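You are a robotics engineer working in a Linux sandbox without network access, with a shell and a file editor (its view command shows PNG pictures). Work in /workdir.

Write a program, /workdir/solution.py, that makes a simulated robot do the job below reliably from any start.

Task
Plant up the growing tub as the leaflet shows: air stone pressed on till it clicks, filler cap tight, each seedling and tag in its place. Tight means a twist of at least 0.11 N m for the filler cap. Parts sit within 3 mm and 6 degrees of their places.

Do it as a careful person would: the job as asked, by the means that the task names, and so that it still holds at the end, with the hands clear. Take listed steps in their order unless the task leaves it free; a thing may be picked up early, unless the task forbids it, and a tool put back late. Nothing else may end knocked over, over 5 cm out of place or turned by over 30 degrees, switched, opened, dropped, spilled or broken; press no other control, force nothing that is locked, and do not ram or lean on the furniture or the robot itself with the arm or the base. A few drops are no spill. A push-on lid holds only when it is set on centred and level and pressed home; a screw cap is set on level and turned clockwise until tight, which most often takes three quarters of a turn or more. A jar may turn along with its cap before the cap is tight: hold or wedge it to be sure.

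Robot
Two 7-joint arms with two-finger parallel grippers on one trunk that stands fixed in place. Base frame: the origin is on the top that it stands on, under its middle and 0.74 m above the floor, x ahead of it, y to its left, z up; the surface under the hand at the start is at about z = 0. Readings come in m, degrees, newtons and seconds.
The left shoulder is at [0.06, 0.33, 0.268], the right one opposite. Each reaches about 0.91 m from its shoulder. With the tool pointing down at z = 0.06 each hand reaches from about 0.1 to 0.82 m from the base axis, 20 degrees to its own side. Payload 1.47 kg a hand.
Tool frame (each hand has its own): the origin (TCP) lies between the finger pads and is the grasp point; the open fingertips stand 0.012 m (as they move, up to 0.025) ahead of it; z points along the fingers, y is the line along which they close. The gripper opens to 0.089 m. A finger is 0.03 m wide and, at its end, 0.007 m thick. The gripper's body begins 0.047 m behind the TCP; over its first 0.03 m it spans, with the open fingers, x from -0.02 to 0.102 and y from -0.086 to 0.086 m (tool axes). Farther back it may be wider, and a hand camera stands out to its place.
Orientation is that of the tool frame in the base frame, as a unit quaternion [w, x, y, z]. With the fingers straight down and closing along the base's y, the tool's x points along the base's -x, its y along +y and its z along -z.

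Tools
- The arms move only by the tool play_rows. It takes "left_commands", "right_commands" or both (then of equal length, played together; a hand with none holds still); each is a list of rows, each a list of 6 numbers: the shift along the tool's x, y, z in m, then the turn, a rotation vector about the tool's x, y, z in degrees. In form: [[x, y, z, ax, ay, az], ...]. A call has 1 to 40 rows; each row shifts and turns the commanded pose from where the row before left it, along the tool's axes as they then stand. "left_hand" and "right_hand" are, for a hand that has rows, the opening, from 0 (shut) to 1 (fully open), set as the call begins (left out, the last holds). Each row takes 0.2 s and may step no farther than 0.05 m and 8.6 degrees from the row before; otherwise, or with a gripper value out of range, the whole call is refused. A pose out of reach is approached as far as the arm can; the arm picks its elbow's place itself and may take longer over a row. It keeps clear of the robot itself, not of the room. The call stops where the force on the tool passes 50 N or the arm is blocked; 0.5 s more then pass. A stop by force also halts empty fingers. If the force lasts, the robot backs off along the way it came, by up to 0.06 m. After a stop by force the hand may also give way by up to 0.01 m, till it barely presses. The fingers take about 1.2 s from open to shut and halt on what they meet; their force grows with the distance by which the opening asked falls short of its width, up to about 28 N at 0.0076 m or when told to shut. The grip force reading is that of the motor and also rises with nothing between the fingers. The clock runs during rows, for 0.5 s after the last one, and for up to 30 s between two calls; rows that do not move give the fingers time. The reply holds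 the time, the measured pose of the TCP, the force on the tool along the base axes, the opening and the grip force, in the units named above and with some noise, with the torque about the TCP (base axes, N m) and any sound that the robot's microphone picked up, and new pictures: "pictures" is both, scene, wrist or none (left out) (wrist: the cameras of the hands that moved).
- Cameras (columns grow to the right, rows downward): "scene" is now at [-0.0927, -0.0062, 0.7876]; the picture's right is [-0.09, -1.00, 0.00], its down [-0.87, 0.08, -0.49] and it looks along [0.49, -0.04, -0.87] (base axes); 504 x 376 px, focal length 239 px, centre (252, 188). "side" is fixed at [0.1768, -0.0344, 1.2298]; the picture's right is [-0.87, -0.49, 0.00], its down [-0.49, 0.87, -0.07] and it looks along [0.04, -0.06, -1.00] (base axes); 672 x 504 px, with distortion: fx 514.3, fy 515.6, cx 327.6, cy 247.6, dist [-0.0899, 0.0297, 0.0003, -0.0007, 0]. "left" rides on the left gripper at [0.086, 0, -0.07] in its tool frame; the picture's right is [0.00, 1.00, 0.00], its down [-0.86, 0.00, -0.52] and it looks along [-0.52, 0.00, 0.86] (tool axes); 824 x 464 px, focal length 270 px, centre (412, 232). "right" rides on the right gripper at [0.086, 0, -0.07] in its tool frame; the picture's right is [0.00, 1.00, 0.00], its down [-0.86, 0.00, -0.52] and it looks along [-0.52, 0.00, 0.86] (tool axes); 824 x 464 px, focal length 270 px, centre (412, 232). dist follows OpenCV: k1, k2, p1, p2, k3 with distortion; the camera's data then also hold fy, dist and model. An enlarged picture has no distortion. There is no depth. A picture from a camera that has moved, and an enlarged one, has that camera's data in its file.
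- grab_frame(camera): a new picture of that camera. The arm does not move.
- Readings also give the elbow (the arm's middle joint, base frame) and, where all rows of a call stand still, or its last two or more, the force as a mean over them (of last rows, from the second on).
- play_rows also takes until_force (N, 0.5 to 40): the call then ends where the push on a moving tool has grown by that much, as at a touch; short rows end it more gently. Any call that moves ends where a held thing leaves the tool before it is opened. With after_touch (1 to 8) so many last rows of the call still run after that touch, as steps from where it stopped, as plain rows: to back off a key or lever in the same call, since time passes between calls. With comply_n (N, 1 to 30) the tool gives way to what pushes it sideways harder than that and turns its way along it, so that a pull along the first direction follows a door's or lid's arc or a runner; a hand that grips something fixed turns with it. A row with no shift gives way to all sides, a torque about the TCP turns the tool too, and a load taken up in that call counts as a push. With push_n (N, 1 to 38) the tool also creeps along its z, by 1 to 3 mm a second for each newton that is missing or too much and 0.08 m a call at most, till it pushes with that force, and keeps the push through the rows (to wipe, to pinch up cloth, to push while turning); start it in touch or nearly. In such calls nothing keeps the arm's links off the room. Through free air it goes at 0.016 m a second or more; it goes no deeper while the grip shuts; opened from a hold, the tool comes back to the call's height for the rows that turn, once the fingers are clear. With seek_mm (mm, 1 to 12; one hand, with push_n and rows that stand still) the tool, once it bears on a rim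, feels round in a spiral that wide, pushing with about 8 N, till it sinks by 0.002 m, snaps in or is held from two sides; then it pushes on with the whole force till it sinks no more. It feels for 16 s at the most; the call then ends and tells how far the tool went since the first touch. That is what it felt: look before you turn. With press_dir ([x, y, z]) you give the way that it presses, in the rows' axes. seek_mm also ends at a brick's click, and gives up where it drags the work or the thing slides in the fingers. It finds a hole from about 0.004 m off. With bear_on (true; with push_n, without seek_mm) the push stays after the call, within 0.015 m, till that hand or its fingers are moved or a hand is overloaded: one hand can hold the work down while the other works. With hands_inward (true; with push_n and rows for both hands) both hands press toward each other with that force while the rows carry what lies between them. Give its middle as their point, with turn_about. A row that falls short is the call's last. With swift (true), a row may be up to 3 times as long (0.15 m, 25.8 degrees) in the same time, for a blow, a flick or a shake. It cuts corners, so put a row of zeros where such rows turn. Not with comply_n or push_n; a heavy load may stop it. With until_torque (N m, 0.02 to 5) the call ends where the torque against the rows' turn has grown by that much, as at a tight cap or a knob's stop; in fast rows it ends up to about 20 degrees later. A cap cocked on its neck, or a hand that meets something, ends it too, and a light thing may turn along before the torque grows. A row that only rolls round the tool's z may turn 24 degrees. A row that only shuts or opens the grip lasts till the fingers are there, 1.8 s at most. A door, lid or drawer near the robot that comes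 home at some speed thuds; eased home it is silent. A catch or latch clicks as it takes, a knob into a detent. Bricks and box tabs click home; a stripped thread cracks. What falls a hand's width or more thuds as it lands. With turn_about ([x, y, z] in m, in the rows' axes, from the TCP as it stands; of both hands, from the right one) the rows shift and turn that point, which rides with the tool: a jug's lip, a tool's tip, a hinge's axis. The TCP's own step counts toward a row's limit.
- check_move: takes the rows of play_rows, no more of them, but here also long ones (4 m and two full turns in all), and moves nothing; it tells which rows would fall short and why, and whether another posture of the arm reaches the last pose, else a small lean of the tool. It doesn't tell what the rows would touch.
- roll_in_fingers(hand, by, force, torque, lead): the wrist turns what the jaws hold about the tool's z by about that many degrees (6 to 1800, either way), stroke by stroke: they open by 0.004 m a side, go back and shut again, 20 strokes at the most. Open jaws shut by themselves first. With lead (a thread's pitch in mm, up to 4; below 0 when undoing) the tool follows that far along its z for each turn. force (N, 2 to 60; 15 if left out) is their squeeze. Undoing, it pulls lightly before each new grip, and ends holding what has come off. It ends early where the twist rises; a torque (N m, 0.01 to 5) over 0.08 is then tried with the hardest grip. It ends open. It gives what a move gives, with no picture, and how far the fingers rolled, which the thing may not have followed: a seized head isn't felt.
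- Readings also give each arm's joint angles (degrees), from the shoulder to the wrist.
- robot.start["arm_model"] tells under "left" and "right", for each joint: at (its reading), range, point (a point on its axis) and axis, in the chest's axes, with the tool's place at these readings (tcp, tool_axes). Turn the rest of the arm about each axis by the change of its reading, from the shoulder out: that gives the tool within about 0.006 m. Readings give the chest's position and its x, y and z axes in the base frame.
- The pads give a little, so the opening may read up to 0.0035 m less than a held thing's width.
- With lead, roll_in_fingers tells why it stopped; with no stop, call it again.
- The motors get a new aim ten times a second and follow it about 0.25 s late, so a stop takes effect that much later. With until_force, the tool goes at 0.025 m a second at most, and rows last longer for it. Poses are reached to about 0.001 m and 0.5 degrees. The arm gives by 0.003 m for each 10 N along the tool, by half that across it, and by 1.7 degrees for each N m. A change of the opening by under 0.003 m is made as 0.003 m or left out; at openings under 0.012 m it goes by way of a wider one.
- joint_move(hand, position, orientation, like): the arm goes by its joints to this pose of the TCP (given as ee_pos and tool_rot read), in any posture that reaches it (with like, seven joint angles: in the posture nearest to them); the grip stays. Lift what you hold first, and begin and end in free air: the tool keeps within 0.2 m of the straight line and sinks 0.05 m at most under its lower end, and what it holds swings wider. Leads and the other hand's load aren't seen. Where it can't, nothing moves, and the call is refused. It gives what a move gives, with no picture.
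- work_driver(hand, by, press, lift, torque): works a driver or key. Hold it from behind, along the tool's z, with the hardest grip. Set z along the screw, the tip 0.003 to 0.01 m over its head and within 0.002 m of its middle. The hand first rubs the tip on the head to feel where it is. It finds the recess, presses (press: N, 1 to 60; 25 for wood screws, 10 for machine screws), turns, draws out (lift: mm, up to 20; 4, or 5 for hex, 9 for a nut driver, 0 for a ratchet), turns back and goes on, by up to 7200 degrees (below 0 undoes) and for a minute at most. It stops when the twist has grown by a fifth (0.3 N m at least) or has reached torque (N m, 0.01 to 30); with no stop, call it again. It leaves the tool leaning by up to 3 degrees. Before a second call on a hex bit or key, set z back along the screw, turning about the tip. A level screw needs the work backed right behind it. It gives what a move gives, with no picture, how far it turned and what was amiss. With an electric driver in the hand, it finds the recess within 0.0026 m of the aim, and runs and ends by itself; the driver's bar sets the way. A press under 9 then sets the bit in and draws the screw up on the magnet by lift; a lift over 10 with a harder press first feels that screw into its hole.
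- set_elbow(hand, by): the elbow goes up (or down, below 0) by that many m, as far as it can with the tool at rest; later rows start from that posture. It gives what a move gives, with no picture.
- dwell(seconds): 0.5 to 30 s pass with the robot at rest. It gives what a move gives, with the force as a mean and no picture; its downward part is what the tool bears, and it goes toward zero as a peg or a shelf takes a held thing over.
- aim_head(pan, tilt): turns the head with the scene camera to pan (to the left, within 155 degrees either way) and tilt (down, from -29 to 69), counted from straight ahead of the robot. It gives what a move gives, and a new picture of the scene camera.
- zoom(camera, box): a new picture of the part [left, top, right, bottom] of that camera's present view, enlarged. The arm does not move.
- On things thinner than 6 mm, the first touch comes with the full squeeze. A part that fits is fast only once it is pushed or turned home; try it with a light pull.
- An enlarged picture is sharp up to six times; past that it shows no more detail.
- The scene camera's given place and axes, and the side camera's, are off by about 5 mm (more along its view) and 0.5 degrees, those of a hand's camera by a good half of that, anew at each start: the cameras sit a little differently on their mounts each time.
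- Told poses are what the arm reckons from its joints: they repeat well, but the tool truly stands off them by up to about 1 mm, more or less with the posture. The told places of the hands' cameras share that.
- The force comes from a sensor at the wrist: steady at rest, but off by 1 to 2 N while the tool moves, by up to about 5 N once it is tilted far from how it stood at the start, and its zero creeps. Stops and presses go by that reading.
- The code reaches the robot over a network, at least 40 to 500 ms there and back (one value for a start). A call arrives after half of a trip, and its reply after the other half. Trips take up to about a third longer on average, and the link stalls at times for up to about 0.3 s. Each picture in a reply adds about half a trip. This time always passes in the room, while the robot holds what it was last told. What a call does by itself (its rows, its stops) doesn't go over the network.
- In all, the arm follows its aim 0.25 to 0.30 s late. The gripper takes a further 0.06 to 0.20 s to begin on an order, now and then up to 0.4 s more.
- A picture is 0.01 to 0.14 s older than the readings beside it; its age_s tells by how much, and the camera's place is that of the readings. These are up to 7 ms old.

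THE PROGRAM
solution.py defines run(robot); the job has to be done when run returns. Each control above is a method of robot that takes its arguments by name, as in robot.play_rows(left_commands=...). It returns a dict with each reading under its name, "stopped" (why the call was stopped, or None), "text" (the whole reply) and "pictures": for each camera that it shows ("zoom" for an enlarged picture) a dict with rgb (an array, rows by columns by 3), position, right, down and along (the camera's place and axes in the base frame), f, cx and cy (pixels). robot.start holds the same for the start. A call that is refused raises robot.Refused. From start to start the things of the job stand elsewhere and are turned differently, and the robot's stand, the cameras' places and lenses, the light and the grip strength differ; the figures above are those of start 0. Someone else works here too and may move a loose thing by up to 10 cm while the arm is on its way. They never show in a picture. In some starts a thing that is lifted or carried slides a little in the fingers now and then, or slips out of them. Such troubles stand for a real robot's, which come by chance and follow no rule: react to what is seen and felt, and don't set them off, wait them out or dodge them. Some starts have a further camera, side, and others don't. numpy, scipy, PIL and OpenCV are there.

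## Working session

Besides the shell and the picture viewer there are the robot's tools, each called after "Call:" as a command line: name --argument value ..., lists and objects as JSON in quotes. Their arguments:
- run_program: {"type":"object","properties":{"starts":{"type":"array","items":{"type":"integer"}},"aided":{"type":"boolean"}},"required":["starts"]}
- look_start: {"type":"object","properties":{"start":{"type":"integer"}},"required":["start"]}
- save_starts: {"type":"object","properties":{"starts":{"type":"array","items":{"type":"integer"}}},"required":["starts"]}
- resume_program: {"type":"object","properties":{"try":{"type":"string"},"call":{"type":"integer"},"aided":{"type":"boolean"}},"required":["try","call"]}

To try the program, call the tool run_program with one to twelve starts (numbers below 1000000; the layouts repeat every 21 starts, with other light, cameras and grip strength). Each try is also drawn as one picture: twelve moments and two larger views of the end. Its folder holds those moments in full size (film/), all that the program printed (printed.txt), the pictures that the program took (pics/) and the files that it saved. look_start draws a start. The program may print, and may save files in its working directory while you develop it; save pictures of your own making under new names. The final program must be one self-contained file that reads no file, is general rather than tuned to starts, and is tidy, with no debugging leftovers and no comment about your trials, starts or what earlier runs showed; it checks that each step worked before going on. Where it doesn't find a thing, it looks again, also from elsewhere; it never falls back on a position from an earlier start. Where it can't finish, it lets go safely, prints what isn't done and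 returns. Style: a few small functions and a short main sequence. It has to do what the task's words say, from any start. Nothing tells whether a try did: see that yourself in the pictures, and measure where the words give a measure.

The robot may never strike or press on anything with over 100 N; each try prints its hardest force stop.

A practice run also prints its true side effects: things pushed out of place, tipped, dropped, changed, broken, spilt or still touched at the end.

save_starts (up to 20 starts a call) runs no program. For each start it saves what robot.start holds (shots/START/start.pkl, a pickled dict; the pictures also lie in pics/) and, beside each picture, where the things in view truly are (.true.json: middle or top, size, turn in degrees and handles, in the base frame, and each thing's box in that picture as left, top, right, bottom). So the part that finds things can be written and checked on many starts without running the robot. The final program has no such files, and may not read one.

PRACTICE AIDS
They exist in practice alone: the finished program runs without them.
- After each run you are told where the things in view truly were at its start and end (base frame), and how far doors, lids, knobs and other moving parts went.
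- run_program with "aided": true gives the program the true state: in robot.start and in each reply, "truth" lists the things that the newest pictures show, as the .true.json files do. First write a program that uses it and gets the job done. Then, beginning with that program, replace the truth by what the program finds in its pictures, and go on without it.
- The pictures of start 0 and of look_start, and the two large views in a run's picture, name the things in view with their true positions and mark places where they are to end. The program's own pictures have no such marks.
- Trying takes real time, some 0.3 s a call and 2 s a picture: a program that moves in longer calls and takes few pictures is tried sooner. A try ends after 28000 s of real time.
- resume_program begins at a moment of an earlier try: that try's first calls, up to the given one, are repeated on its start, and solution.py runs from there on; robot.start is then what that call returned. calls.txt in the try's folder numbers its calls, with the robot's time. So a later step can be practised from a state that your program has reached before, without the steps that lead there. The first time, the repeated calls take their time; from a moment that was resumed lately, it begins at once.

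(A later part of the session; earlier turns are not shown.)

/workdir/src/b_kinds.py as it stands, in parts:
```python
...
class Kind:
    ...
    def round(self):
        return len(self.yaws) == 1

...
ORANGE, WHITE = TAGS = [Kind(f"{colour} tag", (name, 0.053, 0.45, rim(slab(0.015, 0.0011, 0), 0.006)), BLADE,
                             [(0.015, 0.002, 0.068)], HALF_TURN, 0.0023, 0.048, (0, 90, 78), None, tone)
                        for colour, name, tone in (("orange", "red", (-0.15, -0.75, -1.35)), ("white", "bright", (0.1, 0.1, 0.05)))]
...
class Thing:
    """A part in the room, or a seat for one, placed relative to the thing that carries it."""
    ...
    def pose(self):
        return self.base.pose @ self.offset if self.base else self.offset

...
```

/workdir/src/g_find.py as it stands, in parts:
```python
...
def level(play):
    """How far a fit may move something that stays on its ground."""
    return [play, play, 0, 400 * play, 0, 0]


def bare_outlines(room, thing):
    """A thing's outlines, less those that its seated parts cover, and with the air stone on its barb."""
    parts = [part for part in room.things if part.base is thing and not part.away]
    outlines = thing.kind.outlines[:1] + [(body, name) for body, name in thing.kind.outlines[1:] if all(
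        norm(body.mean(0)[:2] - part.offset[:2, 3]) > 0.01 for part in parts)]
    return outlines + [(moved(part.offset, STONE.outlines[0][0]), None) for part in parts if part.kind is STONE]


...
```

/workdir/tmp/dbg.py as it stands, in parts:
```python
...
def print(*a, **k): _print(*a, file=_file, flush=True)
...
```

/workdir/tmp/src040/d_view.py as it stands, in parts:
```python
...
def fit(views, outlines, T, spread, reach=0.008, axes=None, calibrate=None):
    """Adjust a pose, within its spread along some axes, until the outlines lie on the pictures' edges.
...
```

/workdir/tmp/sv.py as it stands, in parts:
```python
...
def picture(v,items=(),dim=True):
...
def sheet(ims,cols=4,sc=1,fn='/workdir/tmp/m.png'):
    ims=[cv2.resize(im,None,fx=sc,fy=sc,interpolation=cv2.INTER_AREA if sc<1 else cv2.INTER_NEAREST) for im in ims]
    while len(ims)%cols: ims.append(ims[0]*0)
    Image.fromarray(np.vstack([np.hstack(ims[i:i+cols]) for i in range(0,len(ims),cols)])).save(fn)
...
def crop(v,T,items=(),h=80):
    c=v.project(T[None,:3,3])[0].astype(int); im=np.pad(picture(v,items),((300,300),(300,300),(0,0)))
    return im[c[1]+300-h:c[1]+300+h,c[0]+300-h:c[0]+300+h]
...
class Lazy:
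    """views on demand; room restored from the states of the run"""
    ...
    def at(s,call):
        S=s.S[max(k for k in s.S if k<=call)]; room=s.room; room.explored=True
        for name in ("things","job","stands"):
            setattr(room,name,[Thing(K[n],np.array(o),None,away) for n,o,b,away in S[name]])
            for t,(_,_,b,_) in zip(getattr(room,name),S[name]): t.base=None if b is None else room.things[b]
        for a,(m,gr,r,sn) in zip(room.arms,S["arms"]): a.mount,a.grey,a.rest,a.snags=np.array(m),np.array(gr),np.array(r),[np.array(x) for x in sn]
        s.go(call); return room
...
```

```bash
cd /workdir; sed -n '/\[397\] CARRY/,/\[467\]/p' runs/042_start92/notes.txt | cut -c1-200; echo; sed -n '/\[489\] CARRY/,/\[560\]/p' runs/042_start92/notes.txt | cut -c1-200; echo; sed -n '/\[535\] CARRY/,/\[624\]/p' runs/042_start89/notes.txt | cut -c1-200; echo;  sed -n '/\[418\] CARRY/,/\[544\]/p' runs/042_start93/notes.txt | cut -c1-200; echo; sed -n '/\[277\] CARRY/,/\[329\]/p' runs/042_start98/notes.txt | cut -c1-200;  sed -n '/\[440\] CARRY/,/\[673\]/p' runs/042_start98/notes.txt | cut -c1-200
```

```text
[397] CARRY green seedling right 0.0 -> 0.0 lean 0.0 0.0 14.36 26.0
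[401] locate green seedling d=[-1.8 -1.   0. ] 0.2/0.0 [0.8876]
[404] locate green seedling d=[-0.2  0.1  0. ] 0.0/0.0 [0.8989 0.8652]
[411] locate lid d=[-0.7  0.5  0. ] -0.2/0.0 [0.5667]
[411] in hand green seedling d=[ 0.1 -0.6  0.2] 0.0/0.3 [0.9333]
[414] locate lid d=[-0.2  0.6  0. ] 0.3/0.0 [0.5571 0.1896]
[418] in hand green seedling d=[-0.2 -0.3  0.1] 0.0/0.3 [0.9551]
[421] in hand green seedling d=[-0.2 -0.1  0.1] 0.0/0.5 [0.9778]
     [423] t=910.1 play_rows the force on the tool changed by as much as w []
[423] short green seedling d=[-0.2  0.3  0.2] -0.1/0.4
SETBACK the lid is not where it was
[467] identify green seedling d=[ 0.3 -0.5 -0.1] 1.6/0.0 1.04 6 

[489] CARRY green seedling right 0.0 -> 0.0 lean 0.0 0.0 14.38 26.0
[494] locate green seedling d=[ 0.5 -0.   0. ] -1.2/0.0 [0.8989]
[497] locate green seedling d=[-0.1 -0.1  0. ] -0.8/0.0 [0.9213 0.8652]
[504] locate lid d=[-1.4 -1.   0. ] 0.6/0.0 [0.5619]
[504] in hand green seedling d=[-0.5 -0.9  0.2] -0.0/0.1 [0.9551]
[507] locate lid d=[-0.3  0.1  0. ] 0.1/0.0 [0.5352 0.2681]
[511] in hand green seedling d=[-1.3  0.3  0.3] 0.0/0.1 [0.9438]
[514] in hand green seedling d=[-0.9 -0.2  0.2] -0.0/0.3 [0.9326]
     [516] t=1094.5 play_rows the force on the tool changed by as much as w []
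[516] short green seedling d=[-0.3  0.6  0.1] 0.1/0.3
SETBACK the lid is not where it was
[560] identify green seedling d=[-0.9  0.3  0.1] 3.9/0.0 1.04 6 

[535] CARRY white tag right 104.41 -> 0.0 lean 24.0 80.41 5.3 26.0
[539] locate white tag d=[-1.8  0.5  0. ] 0.0/104.4 [0.7979]
[542] locate white tag d=[-0.2 -0.   0. ] 0.0/104.4 [0.7872 0.7872]
[552] locate tag holder d=[0.5 0.  0. ] 0.1/0.0 [0.]
[555] in hand white tag d=[-1.5 -0.2 -1.5] -0.3/102.9 [0.9341]
[558] in hand white tag d=[ 5.1 -0.2 -0.3] -0.5/108.7 [0.7553]
     [560] t=1289.3 play_rows the force on the tool changed by as much as w []
[560] short white tag d=[ 0.3 -0.9 11.1] -0.3/104.3
     [563] t=1293.9 play_rows the force on the tool changed by as much as w []
[563] short white tag d=[ 0.2  2.4 11. ] 0.3/104.3
     [566] t=1298.6 play_rows the force on the tool changed by as much as w []
[566] short white tag d=[ 0.5 -2.1 10.8] -0.2/104.4
     [569] t=1303.1 play_rows the force on the tool changed by as much as w []
[569] short white tag d=[ 0.6  0.9 10.5] -0.2/104.4
     [572] t=1307.8 play_rows the force on the tool changed by as much as w []
[572] short white tag d=[-0.4 -1.1 10.6] 0.3/104.3
     [575] t=1312.4 play_rows the force on the tool changed by as much as w []
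[575] short white tag d=[ 1.1 -0.5 10.1] -0.2/104.4
     [578] t=1317.0 play_rows the force on the tool changed by as much as w []
[578] short white tag d=[-0.   0.4 10.4] 0.3/104.4
     [580] t=1321.8 play_rows it sank and bears again, or is held from two  []
[580] short white tag d=[-1.1  0.3  1.4] 0.9/105.7
SETBACK the tag holder is not where it was
[624] identify white tag d=[ 2.7 -0.7  8.6] -2.2/112.6 0.8 6 

[418] CARRY orange tag right 0.0 -> 0.0 lean 0.0 0.0 13.6 26.0
[422] locate tag holder d=[-1.2 -2.8  0. ] -0.2/0.0 [0.9885]
[425] locate tag holder d=[0.  0.1 0. ] 0.0/0.0 [0.9885 0.9882]
[432] locate lid d=[-0.7  0.6  0. ] 0.3/0.0 [0.9757]
[432] in hand orange tag d=[ 0.3 -0.3  0. ] 0.0/0.2 [0.8478]
[435] locate lid d=[-0.2 -0.4  0. ] -0.1/0.0 [0.9891 0.8409]
[435] in hand orange tag d=[ 0.4 -0.5 -0. ] -0.0/0.2 [0.8817]
     [437] t=1019.1 play_rows the force on the tool changed by as much as w []
[437] short orange tag d=[-0.   0.  12.4] 0.1/0.3
[438] short orange tag d=[ 0.9  0.3 12.4] 0.2/0.2
     [441] t=1026.6 play_rows the force on the tool changed by as much as w []
[441] short orange tag d=[-1.1 -0.9 12.4] -0.3/0.5
[442] short orange tag d=[-0.8 -0.9 12.2] -0.4/0.4
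     [445] t=1034.2 play_rows the force on the tool changed by as much as w []
[445] short orange tag d=[ 0.2  0.6 12.4] 0.2/0.5
[446] short orange tag d=[ 1.   1.5 12.3] 0.2/0.4
     [449] t=1041.6 play_rows the force on the tool changed by as much as w []
[449] short orange tag d=[ 0.4 -1.4 12.3] 0.2/0.2
[450] short orange tag d=[ 0.8 -1.2 12.2] 0.2/0.4
     [453] t=1049.1 play_rows the force on the tool changed by as much as w []
[453] short orange tag d=[-0.5  1.5 12.5] -0.3/0.2
[454] short orange tag d=[ 0.   1.8 12.4] -0.3/0.1
     [457] t=1056.4 play_rows the force on the tool changed by as much as w []
[457] short orange tag d=[ 2.  -0.4 12.4] 0.2/0.1
[458] short orange tag d=[ 2.2 -0.3 12.3] 0.2/0.1
     [461] t=1063.9 play_rows the force on the tool changed by as much as w []
[461] short orange tag d=[-1.8  0.6 12.2] 0.1/0.1
[462] short orange tag d=[-1.1  1.1 12.2] 0.2/0.2
[464] short orange tag d=[-1.1  0.6 11. ] -0.7/0.4
[468] locate tag holder d=[ 0.1 -0.7 -0. ] 0.2/0.0 [1.]
[468] in hand orange tag d=[-0.8  0.  -0. ] 0.0/0.3 [0.967]
[471] locate tag holder d=[-0.2  0.6  0. ] 0.0/0.0 [1.     0.9765]
[471] in hand orange tag d=[-1.1  0.1 -0. ] 0.0/0.1 [0.8804]
     [473] t=1106.2 play_rows the force on the tool changed by as much as w []
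[473] short orange tag d=[ 0.2 -0.4 23.8] -0.0/0.1
[474] short orange tag d=[ 0.9  0.  10.7] -0.0/0.2
     [477] t=1113.7 play_rows the force on the tool changed by as much as w []
[477] short orange tag d=[ 0.6  1.8 10.9] -0.0/0.4
[478] short orange tag d=[ 2.2  1.2 10.6] -0.0/0.3
     [481] t=1121.0 play_rows the force on the tool changed by as much as w []
[481] short orange tag d=[ 0.3 -1.5 11. ] 0.3/0.2
[482] short orange tag d=[ 2.2 -1.3 10.5] 0.3/0.0
     [485] t=1128.3 play_rows the force on the tool changed by as much as w []
[485] short orange tag d=[-1.5  0.6 10.5] -0.2/0.3
[486] short orange tag d=[ 0.   0.6 10.4] -0.3/0.4
     [489] t=1135.9 play_rows the force on the tool changed by as much as w []
[489] short orange tag d=[ 1.1 -0.9 10.6] 0.1/0.3
[490] short orange tag d=[ 3.  -1.1 10.5] 0.1/0.2
     [493] t=1143.3 play_rows the force on the tool changed by as much as w []
[493] short orange tag d=[-1.9 -0.9 10.6] 0.1/0.1
[494] short orange tag d=[-0.  -1.1 10.3] 0.3/0.1
     [497] t=1150.7 play_rows the force on the tool changed by as much as w []
[497] short orange tag d=[ 1.6  0.7 10.5] 0.3/0.3
[498] short orange tag d=[ 3.2  0.5 10.3] 0.1/0.3
[500] short orange tag d=[4.1 0.4 8.2] -0.0/0.6
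SETBACK the orange tag does not go into its place
[544] identify orange tag d=[-0.8 -0.5 -8.2] -0.8/0.0 0.8 6 tag holder

[277] CARRY purple seedling right 0.0 -> 0.0 lean 42.0 42.0 3.73 26.0
[281] locate purple seedling d=[-2.2 -0.1  0. ] 0.4/0.0 [0.9326]
[284] locate purple seedling d=[-0. -0.  0.] -0.2/0.0 [0.9326 1.    ]
     [286] t=653.0 play_rows None ["right hand out of reach, approached as far as the arm can: row 7 (row 7: the arm would meet the robot's body; short by 0.008 m and 0.0 degrees)"]
SETBACK something is in the way of the right hand
[329] identify purple seedling d=[ 0.1 -0.6  0. ] 5.9/0.0 0.98 6 
[440] CARRY purple seedling right 0.0 -> 0.0 lean 0.0 0.0 14.36 26.0
[444] locate purple seedling d=[ 0.1 -0.4  0. ] 0.0/0.0 [0.9213]
[447] locate purple seedling d=[-0.2  0.2  0. ] -0.7/0.0 [0.9213 0.8876]
     [453] t=999.2 joint_move the held thing left the tool; the commanded p ['heard: thud']
SETBACK something slipped out of the right hand
[495] identify purple seedling d=[ -24.7   -5.7 -179.2] 20.4/86.0 1.0 6 
[516] identify net pot d=[0. 0. 0.] 150.0/0.0 1.0 6 lid
[516] CARRY purple seedling right 86.0 -> 86.0 lean 12.0 12.0 6.22 26.0
[520] locate purple seedling d=[-0.1 -0.1  0. ] -0.0/86.0 [0.9286]
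[523] locate purple seedling d=[0.1 0.2 0. ] 0.0/86.0 [0.9107 0.8661]
[530] in hand purple seedling d=[-0.2 -0.   1.2] 0.0/85.9 [0.8022]
     [532] t=1175.3 play_rows the held thing left the tool; the commanded p []
SETBACK something slipped out of the right hand
[576] identify purple seedling d=[ -10.5 -182.  -179.4] 1.6/86.0 0.55 6 
[597] identify purple seedling d=[  -1.2 -134.  -179.4] 0.2/86.0 1.02 6 
[618] identify net pot d=[0. 0. 0.] -0.0/0.0 1.0 6 lid
[618] CARRY purple seedling right 86.0 -> 0.0 lean 12.0 74.0 9.29 26.0
[622] locate purple seedling d=[0.1 0.2 0. ] 0.0/86.0 [0.9022]
[625] locate purple seedling d=[-0.1  0.4  0. ] 0.0/86.0 [0.9022 0.9022]
     [631] t=1375.3 joint_move the held thing left the tool; the commanded p ['heard: thud']
SETBACK something slipped out of the right hand
[673] identify purple seedling d=[  28.2   -8.3 -120.3] 24.4/0.0 0 6 
```

```bash
cd /workdir; cat > tmp/v.py <<'E'
import sys; sys.path.insert(0,'/workdir/tmp')
from s4 import *
ims=[]
Z=Lazy('042_start92'); room=Z.at(397); lid=room.things[1]
for i in (411,414):
    v=Z(i); O=bare_outlines(room,lid); ims.append(picture(v,[(O,lid.pose)]))
    print(i,[fit([v],[o],lid.pose,level(0.002),0.004)[1].round(2) for o in O])
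Z=Lazy('042_start89'); room=Z.at(535); h=room.things[2]
for i in (552,539):
    v=Z(i); ims.append(picture(v,[(h.kind.outlines,h.pose)]))
sheet(ims,2)
E
python3 tmp/v.py
```

```text
411 [array([0.76]), array([0.]), array([0.]), array([1.]), array([0.48])]
414 [array([0.42]), array([0.]), array([0.]), array([0.]), array([0.24])]
```

View /workdir/tmp/m.png

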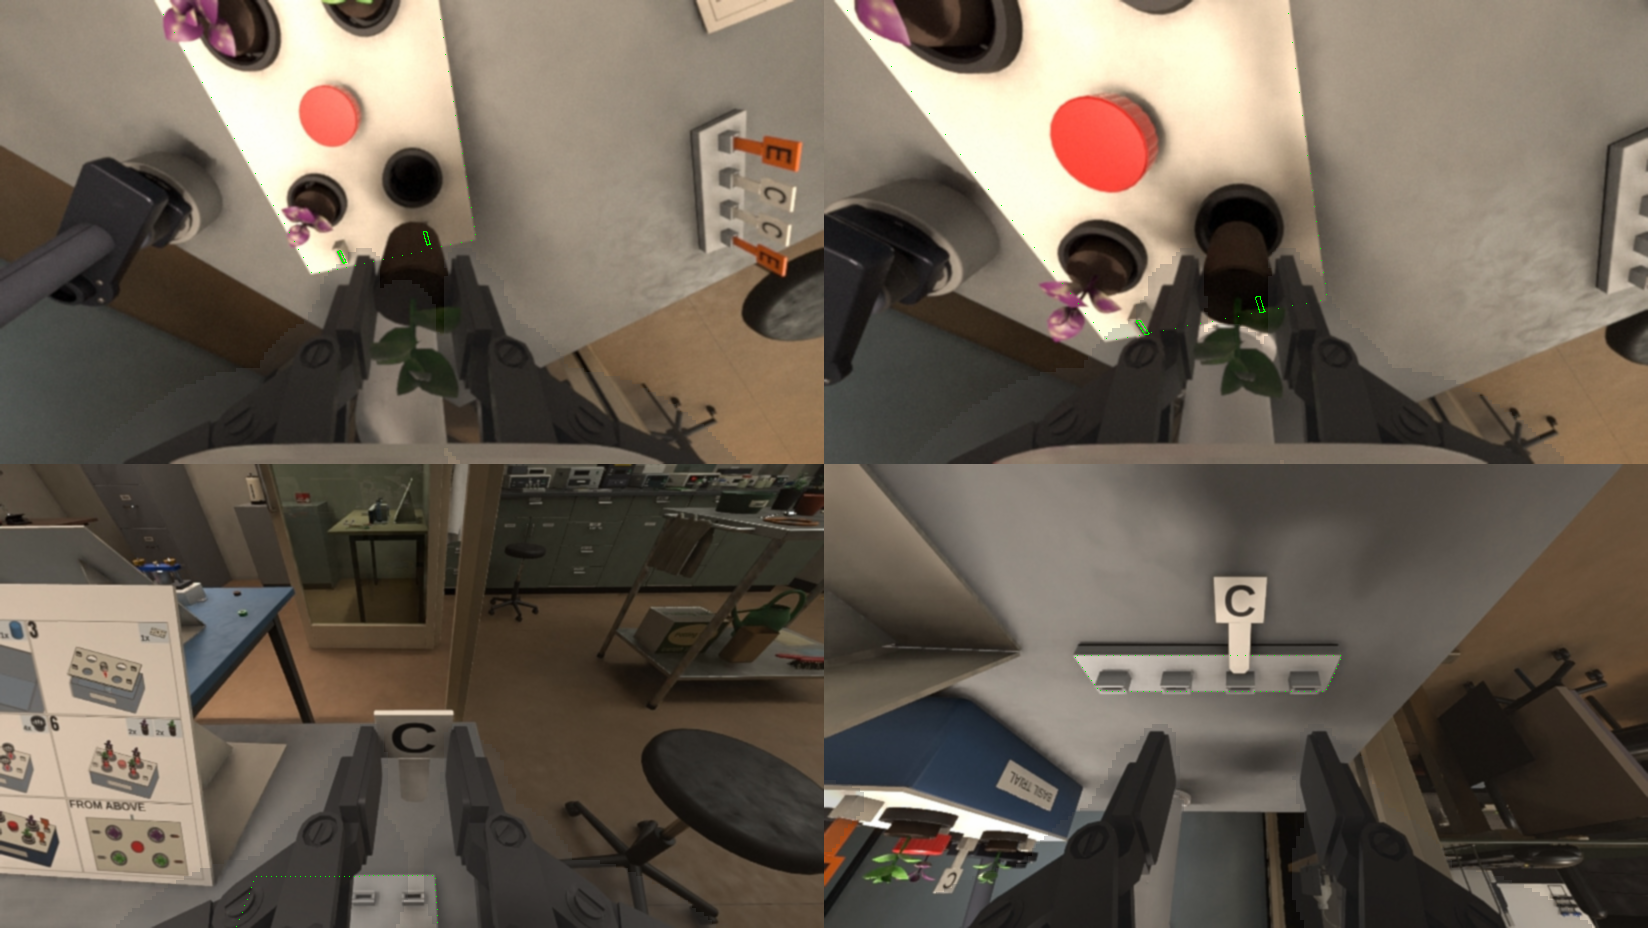

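```bash
cd /workdir; cat > tmp/v.py <<'E'
import sys; sys.path.insert(0,'/workdir/tmp')
from s4 import *
ims=[]
for d,ns in (('042_start89',(498,513,624,667,689,815,965,987,1009)),('042_start92',(950,1017,1088))):
    Z=Lazy(d)
    for n in ns:
        T=[x for x in Z.N if x[0]==n and x[1]=='identify'][0][4]; room=Z.at(n)
        ix=[i for i in sorted(Z.ix['left']+Z.ix['right']) if n-21<=i<=n][-6:]
        for i in ix[1::2]:
            v=Z(i); g=Thing(WHITE,T)
            im=cv2.resize(crop(v,pose(*g.middle),[(WHITE.outlines,T)],75),(225,225)); cv2.putText(im,f'{d[-2:]} {n}',(2,14),0,.5,(255,255,0)); ims.append(im)
        while len(ims)%3: ims.append(ims[0]*0)
sheet(ims,6)
E
python3 tmp/v.py
```

```text
(no output)
```

View /workdir/tmp/m.png

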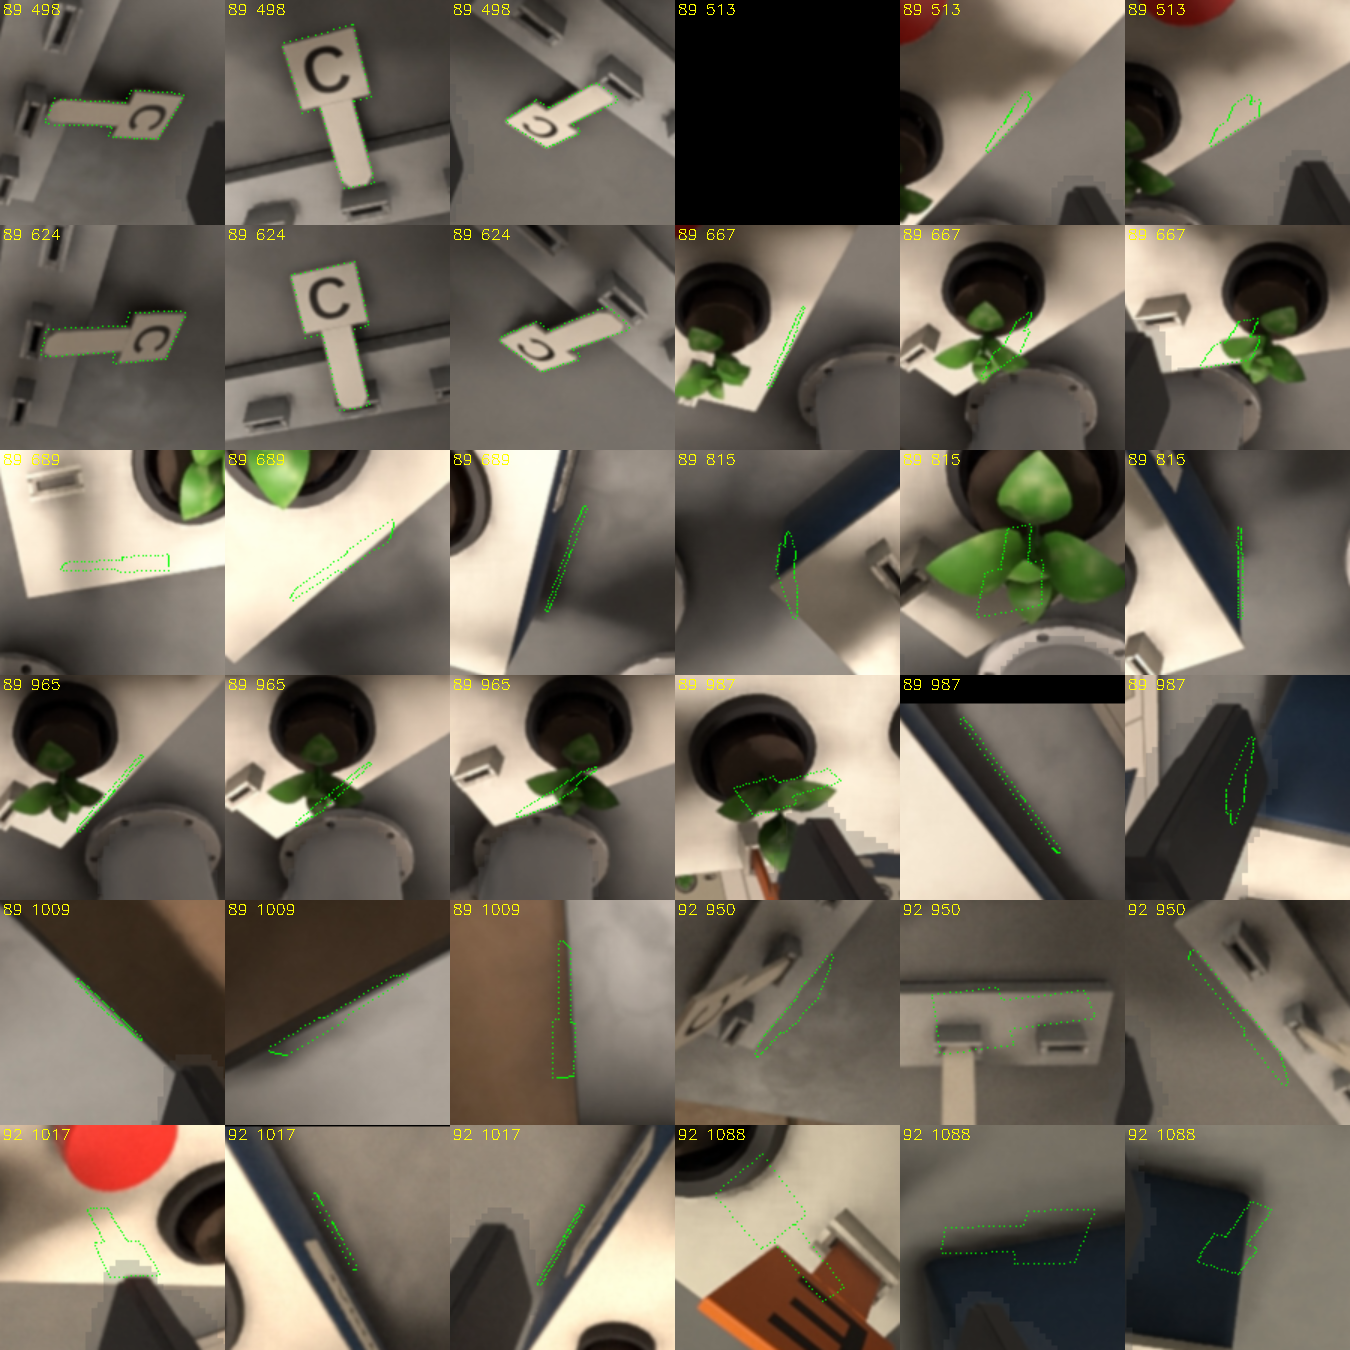

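```bash
cd /workdir; cat > tmp/v.py <<'E'
import sys; sys.path.insert(0,'/workdir/tmp')
from s4 import *
ims=[]
Z=Lazy('042_start92'); room=Z.at(950)
for i in [i for i in sorted(Z.ix['left']+Z.ix['right']) if 929<=i<=950][-6:]:
    v=Z(i); ims.append(cv2.resize(crop(v,pose(.455,-.492,.045),[],100),(400,400),interpolation=cv2.INTER_CUBIC))
sheet(ims,3)
E
python3 tmp/v.py; sed -n '/\[895\] CARRY/,/\[950\]/p' runs/042_start92/notes.txt | cut -c1-200; sed -n '/\[444\] CARRY/,/\[498\]/p' runs/042_start89/notes.txt | cut -c1-200; grep -h -B1 "left the tool" runs/0[34]*/notes.txt | grep -v "^--" | cut -c1-130 | tail -60
```

```text
[895] CARRY white tag right 0.0 -> 0.0 lean 0.0 0.0 13.45 26.0
[899] locate tag holder d=[-0.2 -0.7  0. ] -0.0/0.0 [0.9913]
[902] locate tag holder d=[-0.1 -0.1  0. ] 0.0/0.0 [0.9914 0.9691]
     [907] t=1851.9 play_rows the held thing left the tool; the commanded p []
SETBACK something slipped out of the right hand
[950] identify white tag d=[   5.6  -62.3 -147.4] -65.8/82.0 0.66 6 
[444] CARRY white tag right 0.0 -> 0.0 lean 0.0 0.0 13.21 26.0
[448] locate tag holder d=[-0.2 -0.4  0. ] 0.0/0.0 [1.]
[451] locate tag holder d=[-0.   0.4  0. ] 0.0/0.0 [1.     0.9681]
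     [456] t=996.3 play_rows the held thing left the tool; the commanded p ['heard: thud']
SETBACK something slipped out of the right hand
[498] identify white tag d=[  10.9    1.3 -158.5] -0.3/104.7 0.85 6 
     [11] t=378.6 play_rows the held thing left the tool; the commanded p []
[20] in hand orange tag d=[-0.3  3.7 -1.6] 0.3/91.1 ERR=[-0.6  1.8 -1.4] tilt 90 yaw -0.4 [0.9059]
     [22] t=420.4 play_rows the held thing left the tool; the commanded p []
[36] in hand orange tag d=[-0.   3.2 -1.5] 0.3/90.4 ERR=[-0.2  1.7 -1.1] tilt 90 yaw -0.1 [0.8706]
     [38] t=461.2 play_rows the held thing left the tool; the commanded p ['heard: thud']
  swing [ 42. -17.   0. 130.  -0.  66. -43.] [ 59.  53.  13.  65. -47. 148. -31.] 0.011686370266385424
     [75] t=561.8 joint_move the held thing left the tool; the commanded p ['heard: thud']
TRY 0 0.028 left z 0.0243 0.0243 0.0251 f 3.8 6.2 7.2 gap 0.0299 18.1
     [38] t=477.1 play_rows the held thing left the tool; the commanded p []
TRY 24 0.029 right z 0.0286 0.0285 0.029 f 5.7 11.0 12.2 gap 0.0299 26.4
     [90] t=649.3 play_rows the held thing left the tool; the commanded p []
     [6] t=375.5 play_rows the held thing left the tool; the commanded p []
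TRY 24 0 right z 0.0283 0.0282 0.0288 f 1.7 5.3 7.3 gap 0.0299 27.8
     [9] t=382.4 play_rows the held thing left the tool; the commanded p []
    t 11.1 0.0299 24.6
     [22] t=428.3 play_rows the held thing left the tool; the commanded p []
    t 20.4 0.0299 27.7
     [80] t=632.2 play_rows the held thing left the tool; the commanded p []
   tag moved [0. 0. 0.] 1.0 90 [0.198, -0.045, 0.001]
     [107] t=728.4 play_rows the held thing left the tool; the commanded p []
    t 11.0 0.0299 27.7
     [8] t=386.2 play_rows the held thing left the tool; the commanded p []
     [65] t=589.7 play_rows the force on the tool passed its limit at 56  []
     [66] t=591.3 play_rows the held thing left the tool; the commanded p []
[136] locate orange tag d=[-0. -0.  0.] -0.0/90.0 ERR=[1.2 1.1 0.1] tilt 90 yaw -0.2 [0.8585 0.8491]
     [141] t=821.0 play_rows the held thing left the tool; the commanded p []
[175] locate orange tag d=[-0.2  0.   0. ] -0.0/90.0 ERR=[0.1 0.4 0.1] tilt 90 yaw 0.6 [0.9245 0.8491]
     [180] t=919.4 play_rows the held thing left the tool; the commanded p []
[8] locate orange tag d=[0.3 0.1 0. ] -0.0/90.0 ERR=[0.5 0.5 0.1] tilt 90 yaw 0.1 [0.8602 0.8387]
     [16] t=498.6 joint_move the held thing left the tool; the commanded p ['heard: thud']
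[284] locate orange tag d=[-0.2  0.4  0. ] 0.0/90.0 ERR=[ 0.3 -0.4  0.1] tilt 90 yaw 0.2 [0.8942 0.8846]
     [292] t=1214.9 joint_move the held thing left the tool; the commanded p []
[396] locate tag holder d=[0. 0. 0.] 0.0/0.0 [1. 1.]
     [402] t=892.3 joint_move the held thing left the tool; the commanded p ['heard: thud']
[460] in hand white tag d=[ 0.5 -1.8 -9.2] -1.0/82.0 ERR=[ 0.1 -0.8  1.8] tilt 73 yaw 0.3 [0.6848]
     [462] t=1043.0 play_rows the held thing left the tool; the commanded p []
[605] locate tag holder d=[ 0.1 -0.   0. ] 0.0/0.0 [0.9913 0.9703]
     [609] t=1355.0 play_rows the held thing left the tool; the commanded p []
[121] locate lid d=[0.1 0.  0. ] 0.0/0.0 ERR=[-0.2  0.2 -0. ] tilt 0 yaw 0.1 [0.9894 0.9907]
     [126] t=263.0 play_rows the held thing left the tool; the commanded p ['heard: thud']
[130] locate tag holder d=[-0.1 -0.   0. ] -0.0/0.0 [0.9917 0.9667]
     [137] t=263.6 joint_move the held thing left the tool; the commanded p ['heard: thud']
[167] in hand white tag d=[ 0. -0.  0.] 0.0/0.3 ERR=[-0.8 -0.   2. ] tilt 0 yaw -0.3 [0.8966]
     [169] t=340.5 play_rows the held thing left the tool; the commanded p ['heard: thud']
[451] locate tag holder d=[-0.   0.4  0. ] 0.0/0.0 [1.     0.9681]
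     [456] t=996.3 play_rows the held thing left the tool; the commanded p ['heard: thud']
[372] locate tag holder d=[-0.  -0.5  0. ] -0.0/0.0 [0.9744 0.8765]
     [376] t=873.0 play_rows the held thing left the tool; the commanded p []
[683] locate green seedling d=[-0.1 -0.   0. ] 0.2/0.0 [0.8989 0.8539]
     [688] t=1422.3 play_rows the held thing left the tool; the commanded p []
[902] locate tag holder d=[-0.1 -0.1  0. ] 0.0/0.0 [0.9914 0.9691]
     [907] t=1851.9 play_rows the held thing left the tool; the commanded p []
[284] locate purple seedling d=[0.1 0.2 0. ] 0.2/0.0 [0.8202 0.809 ]
     [290] t=687.4 joint_move the held thing left the tool; the commanded p ['heard: thud']
[447] locate purple seedling d=[-0.2  0.2  0. ] -0.7/0.0 [0.9213 0.8876]
     [453] t=999.2 joint_move the held thing left the tool; the commanded p ['heard: thud']
[530] in hand purple seedling d=[-0.2 -0.   1.2] 0.0/85.9 [0.8022]
     [532] t=1175.3 play_rows the held thing left the tool; the commanded p []
[625] locate purple seedling d=[-0.1  0.4  0. ] 0.0/86.0 [0.9022 0.9022]
     [631] t=1375.3 joint_move the held thing left the tool; the commanded p ['heard: thud']
```

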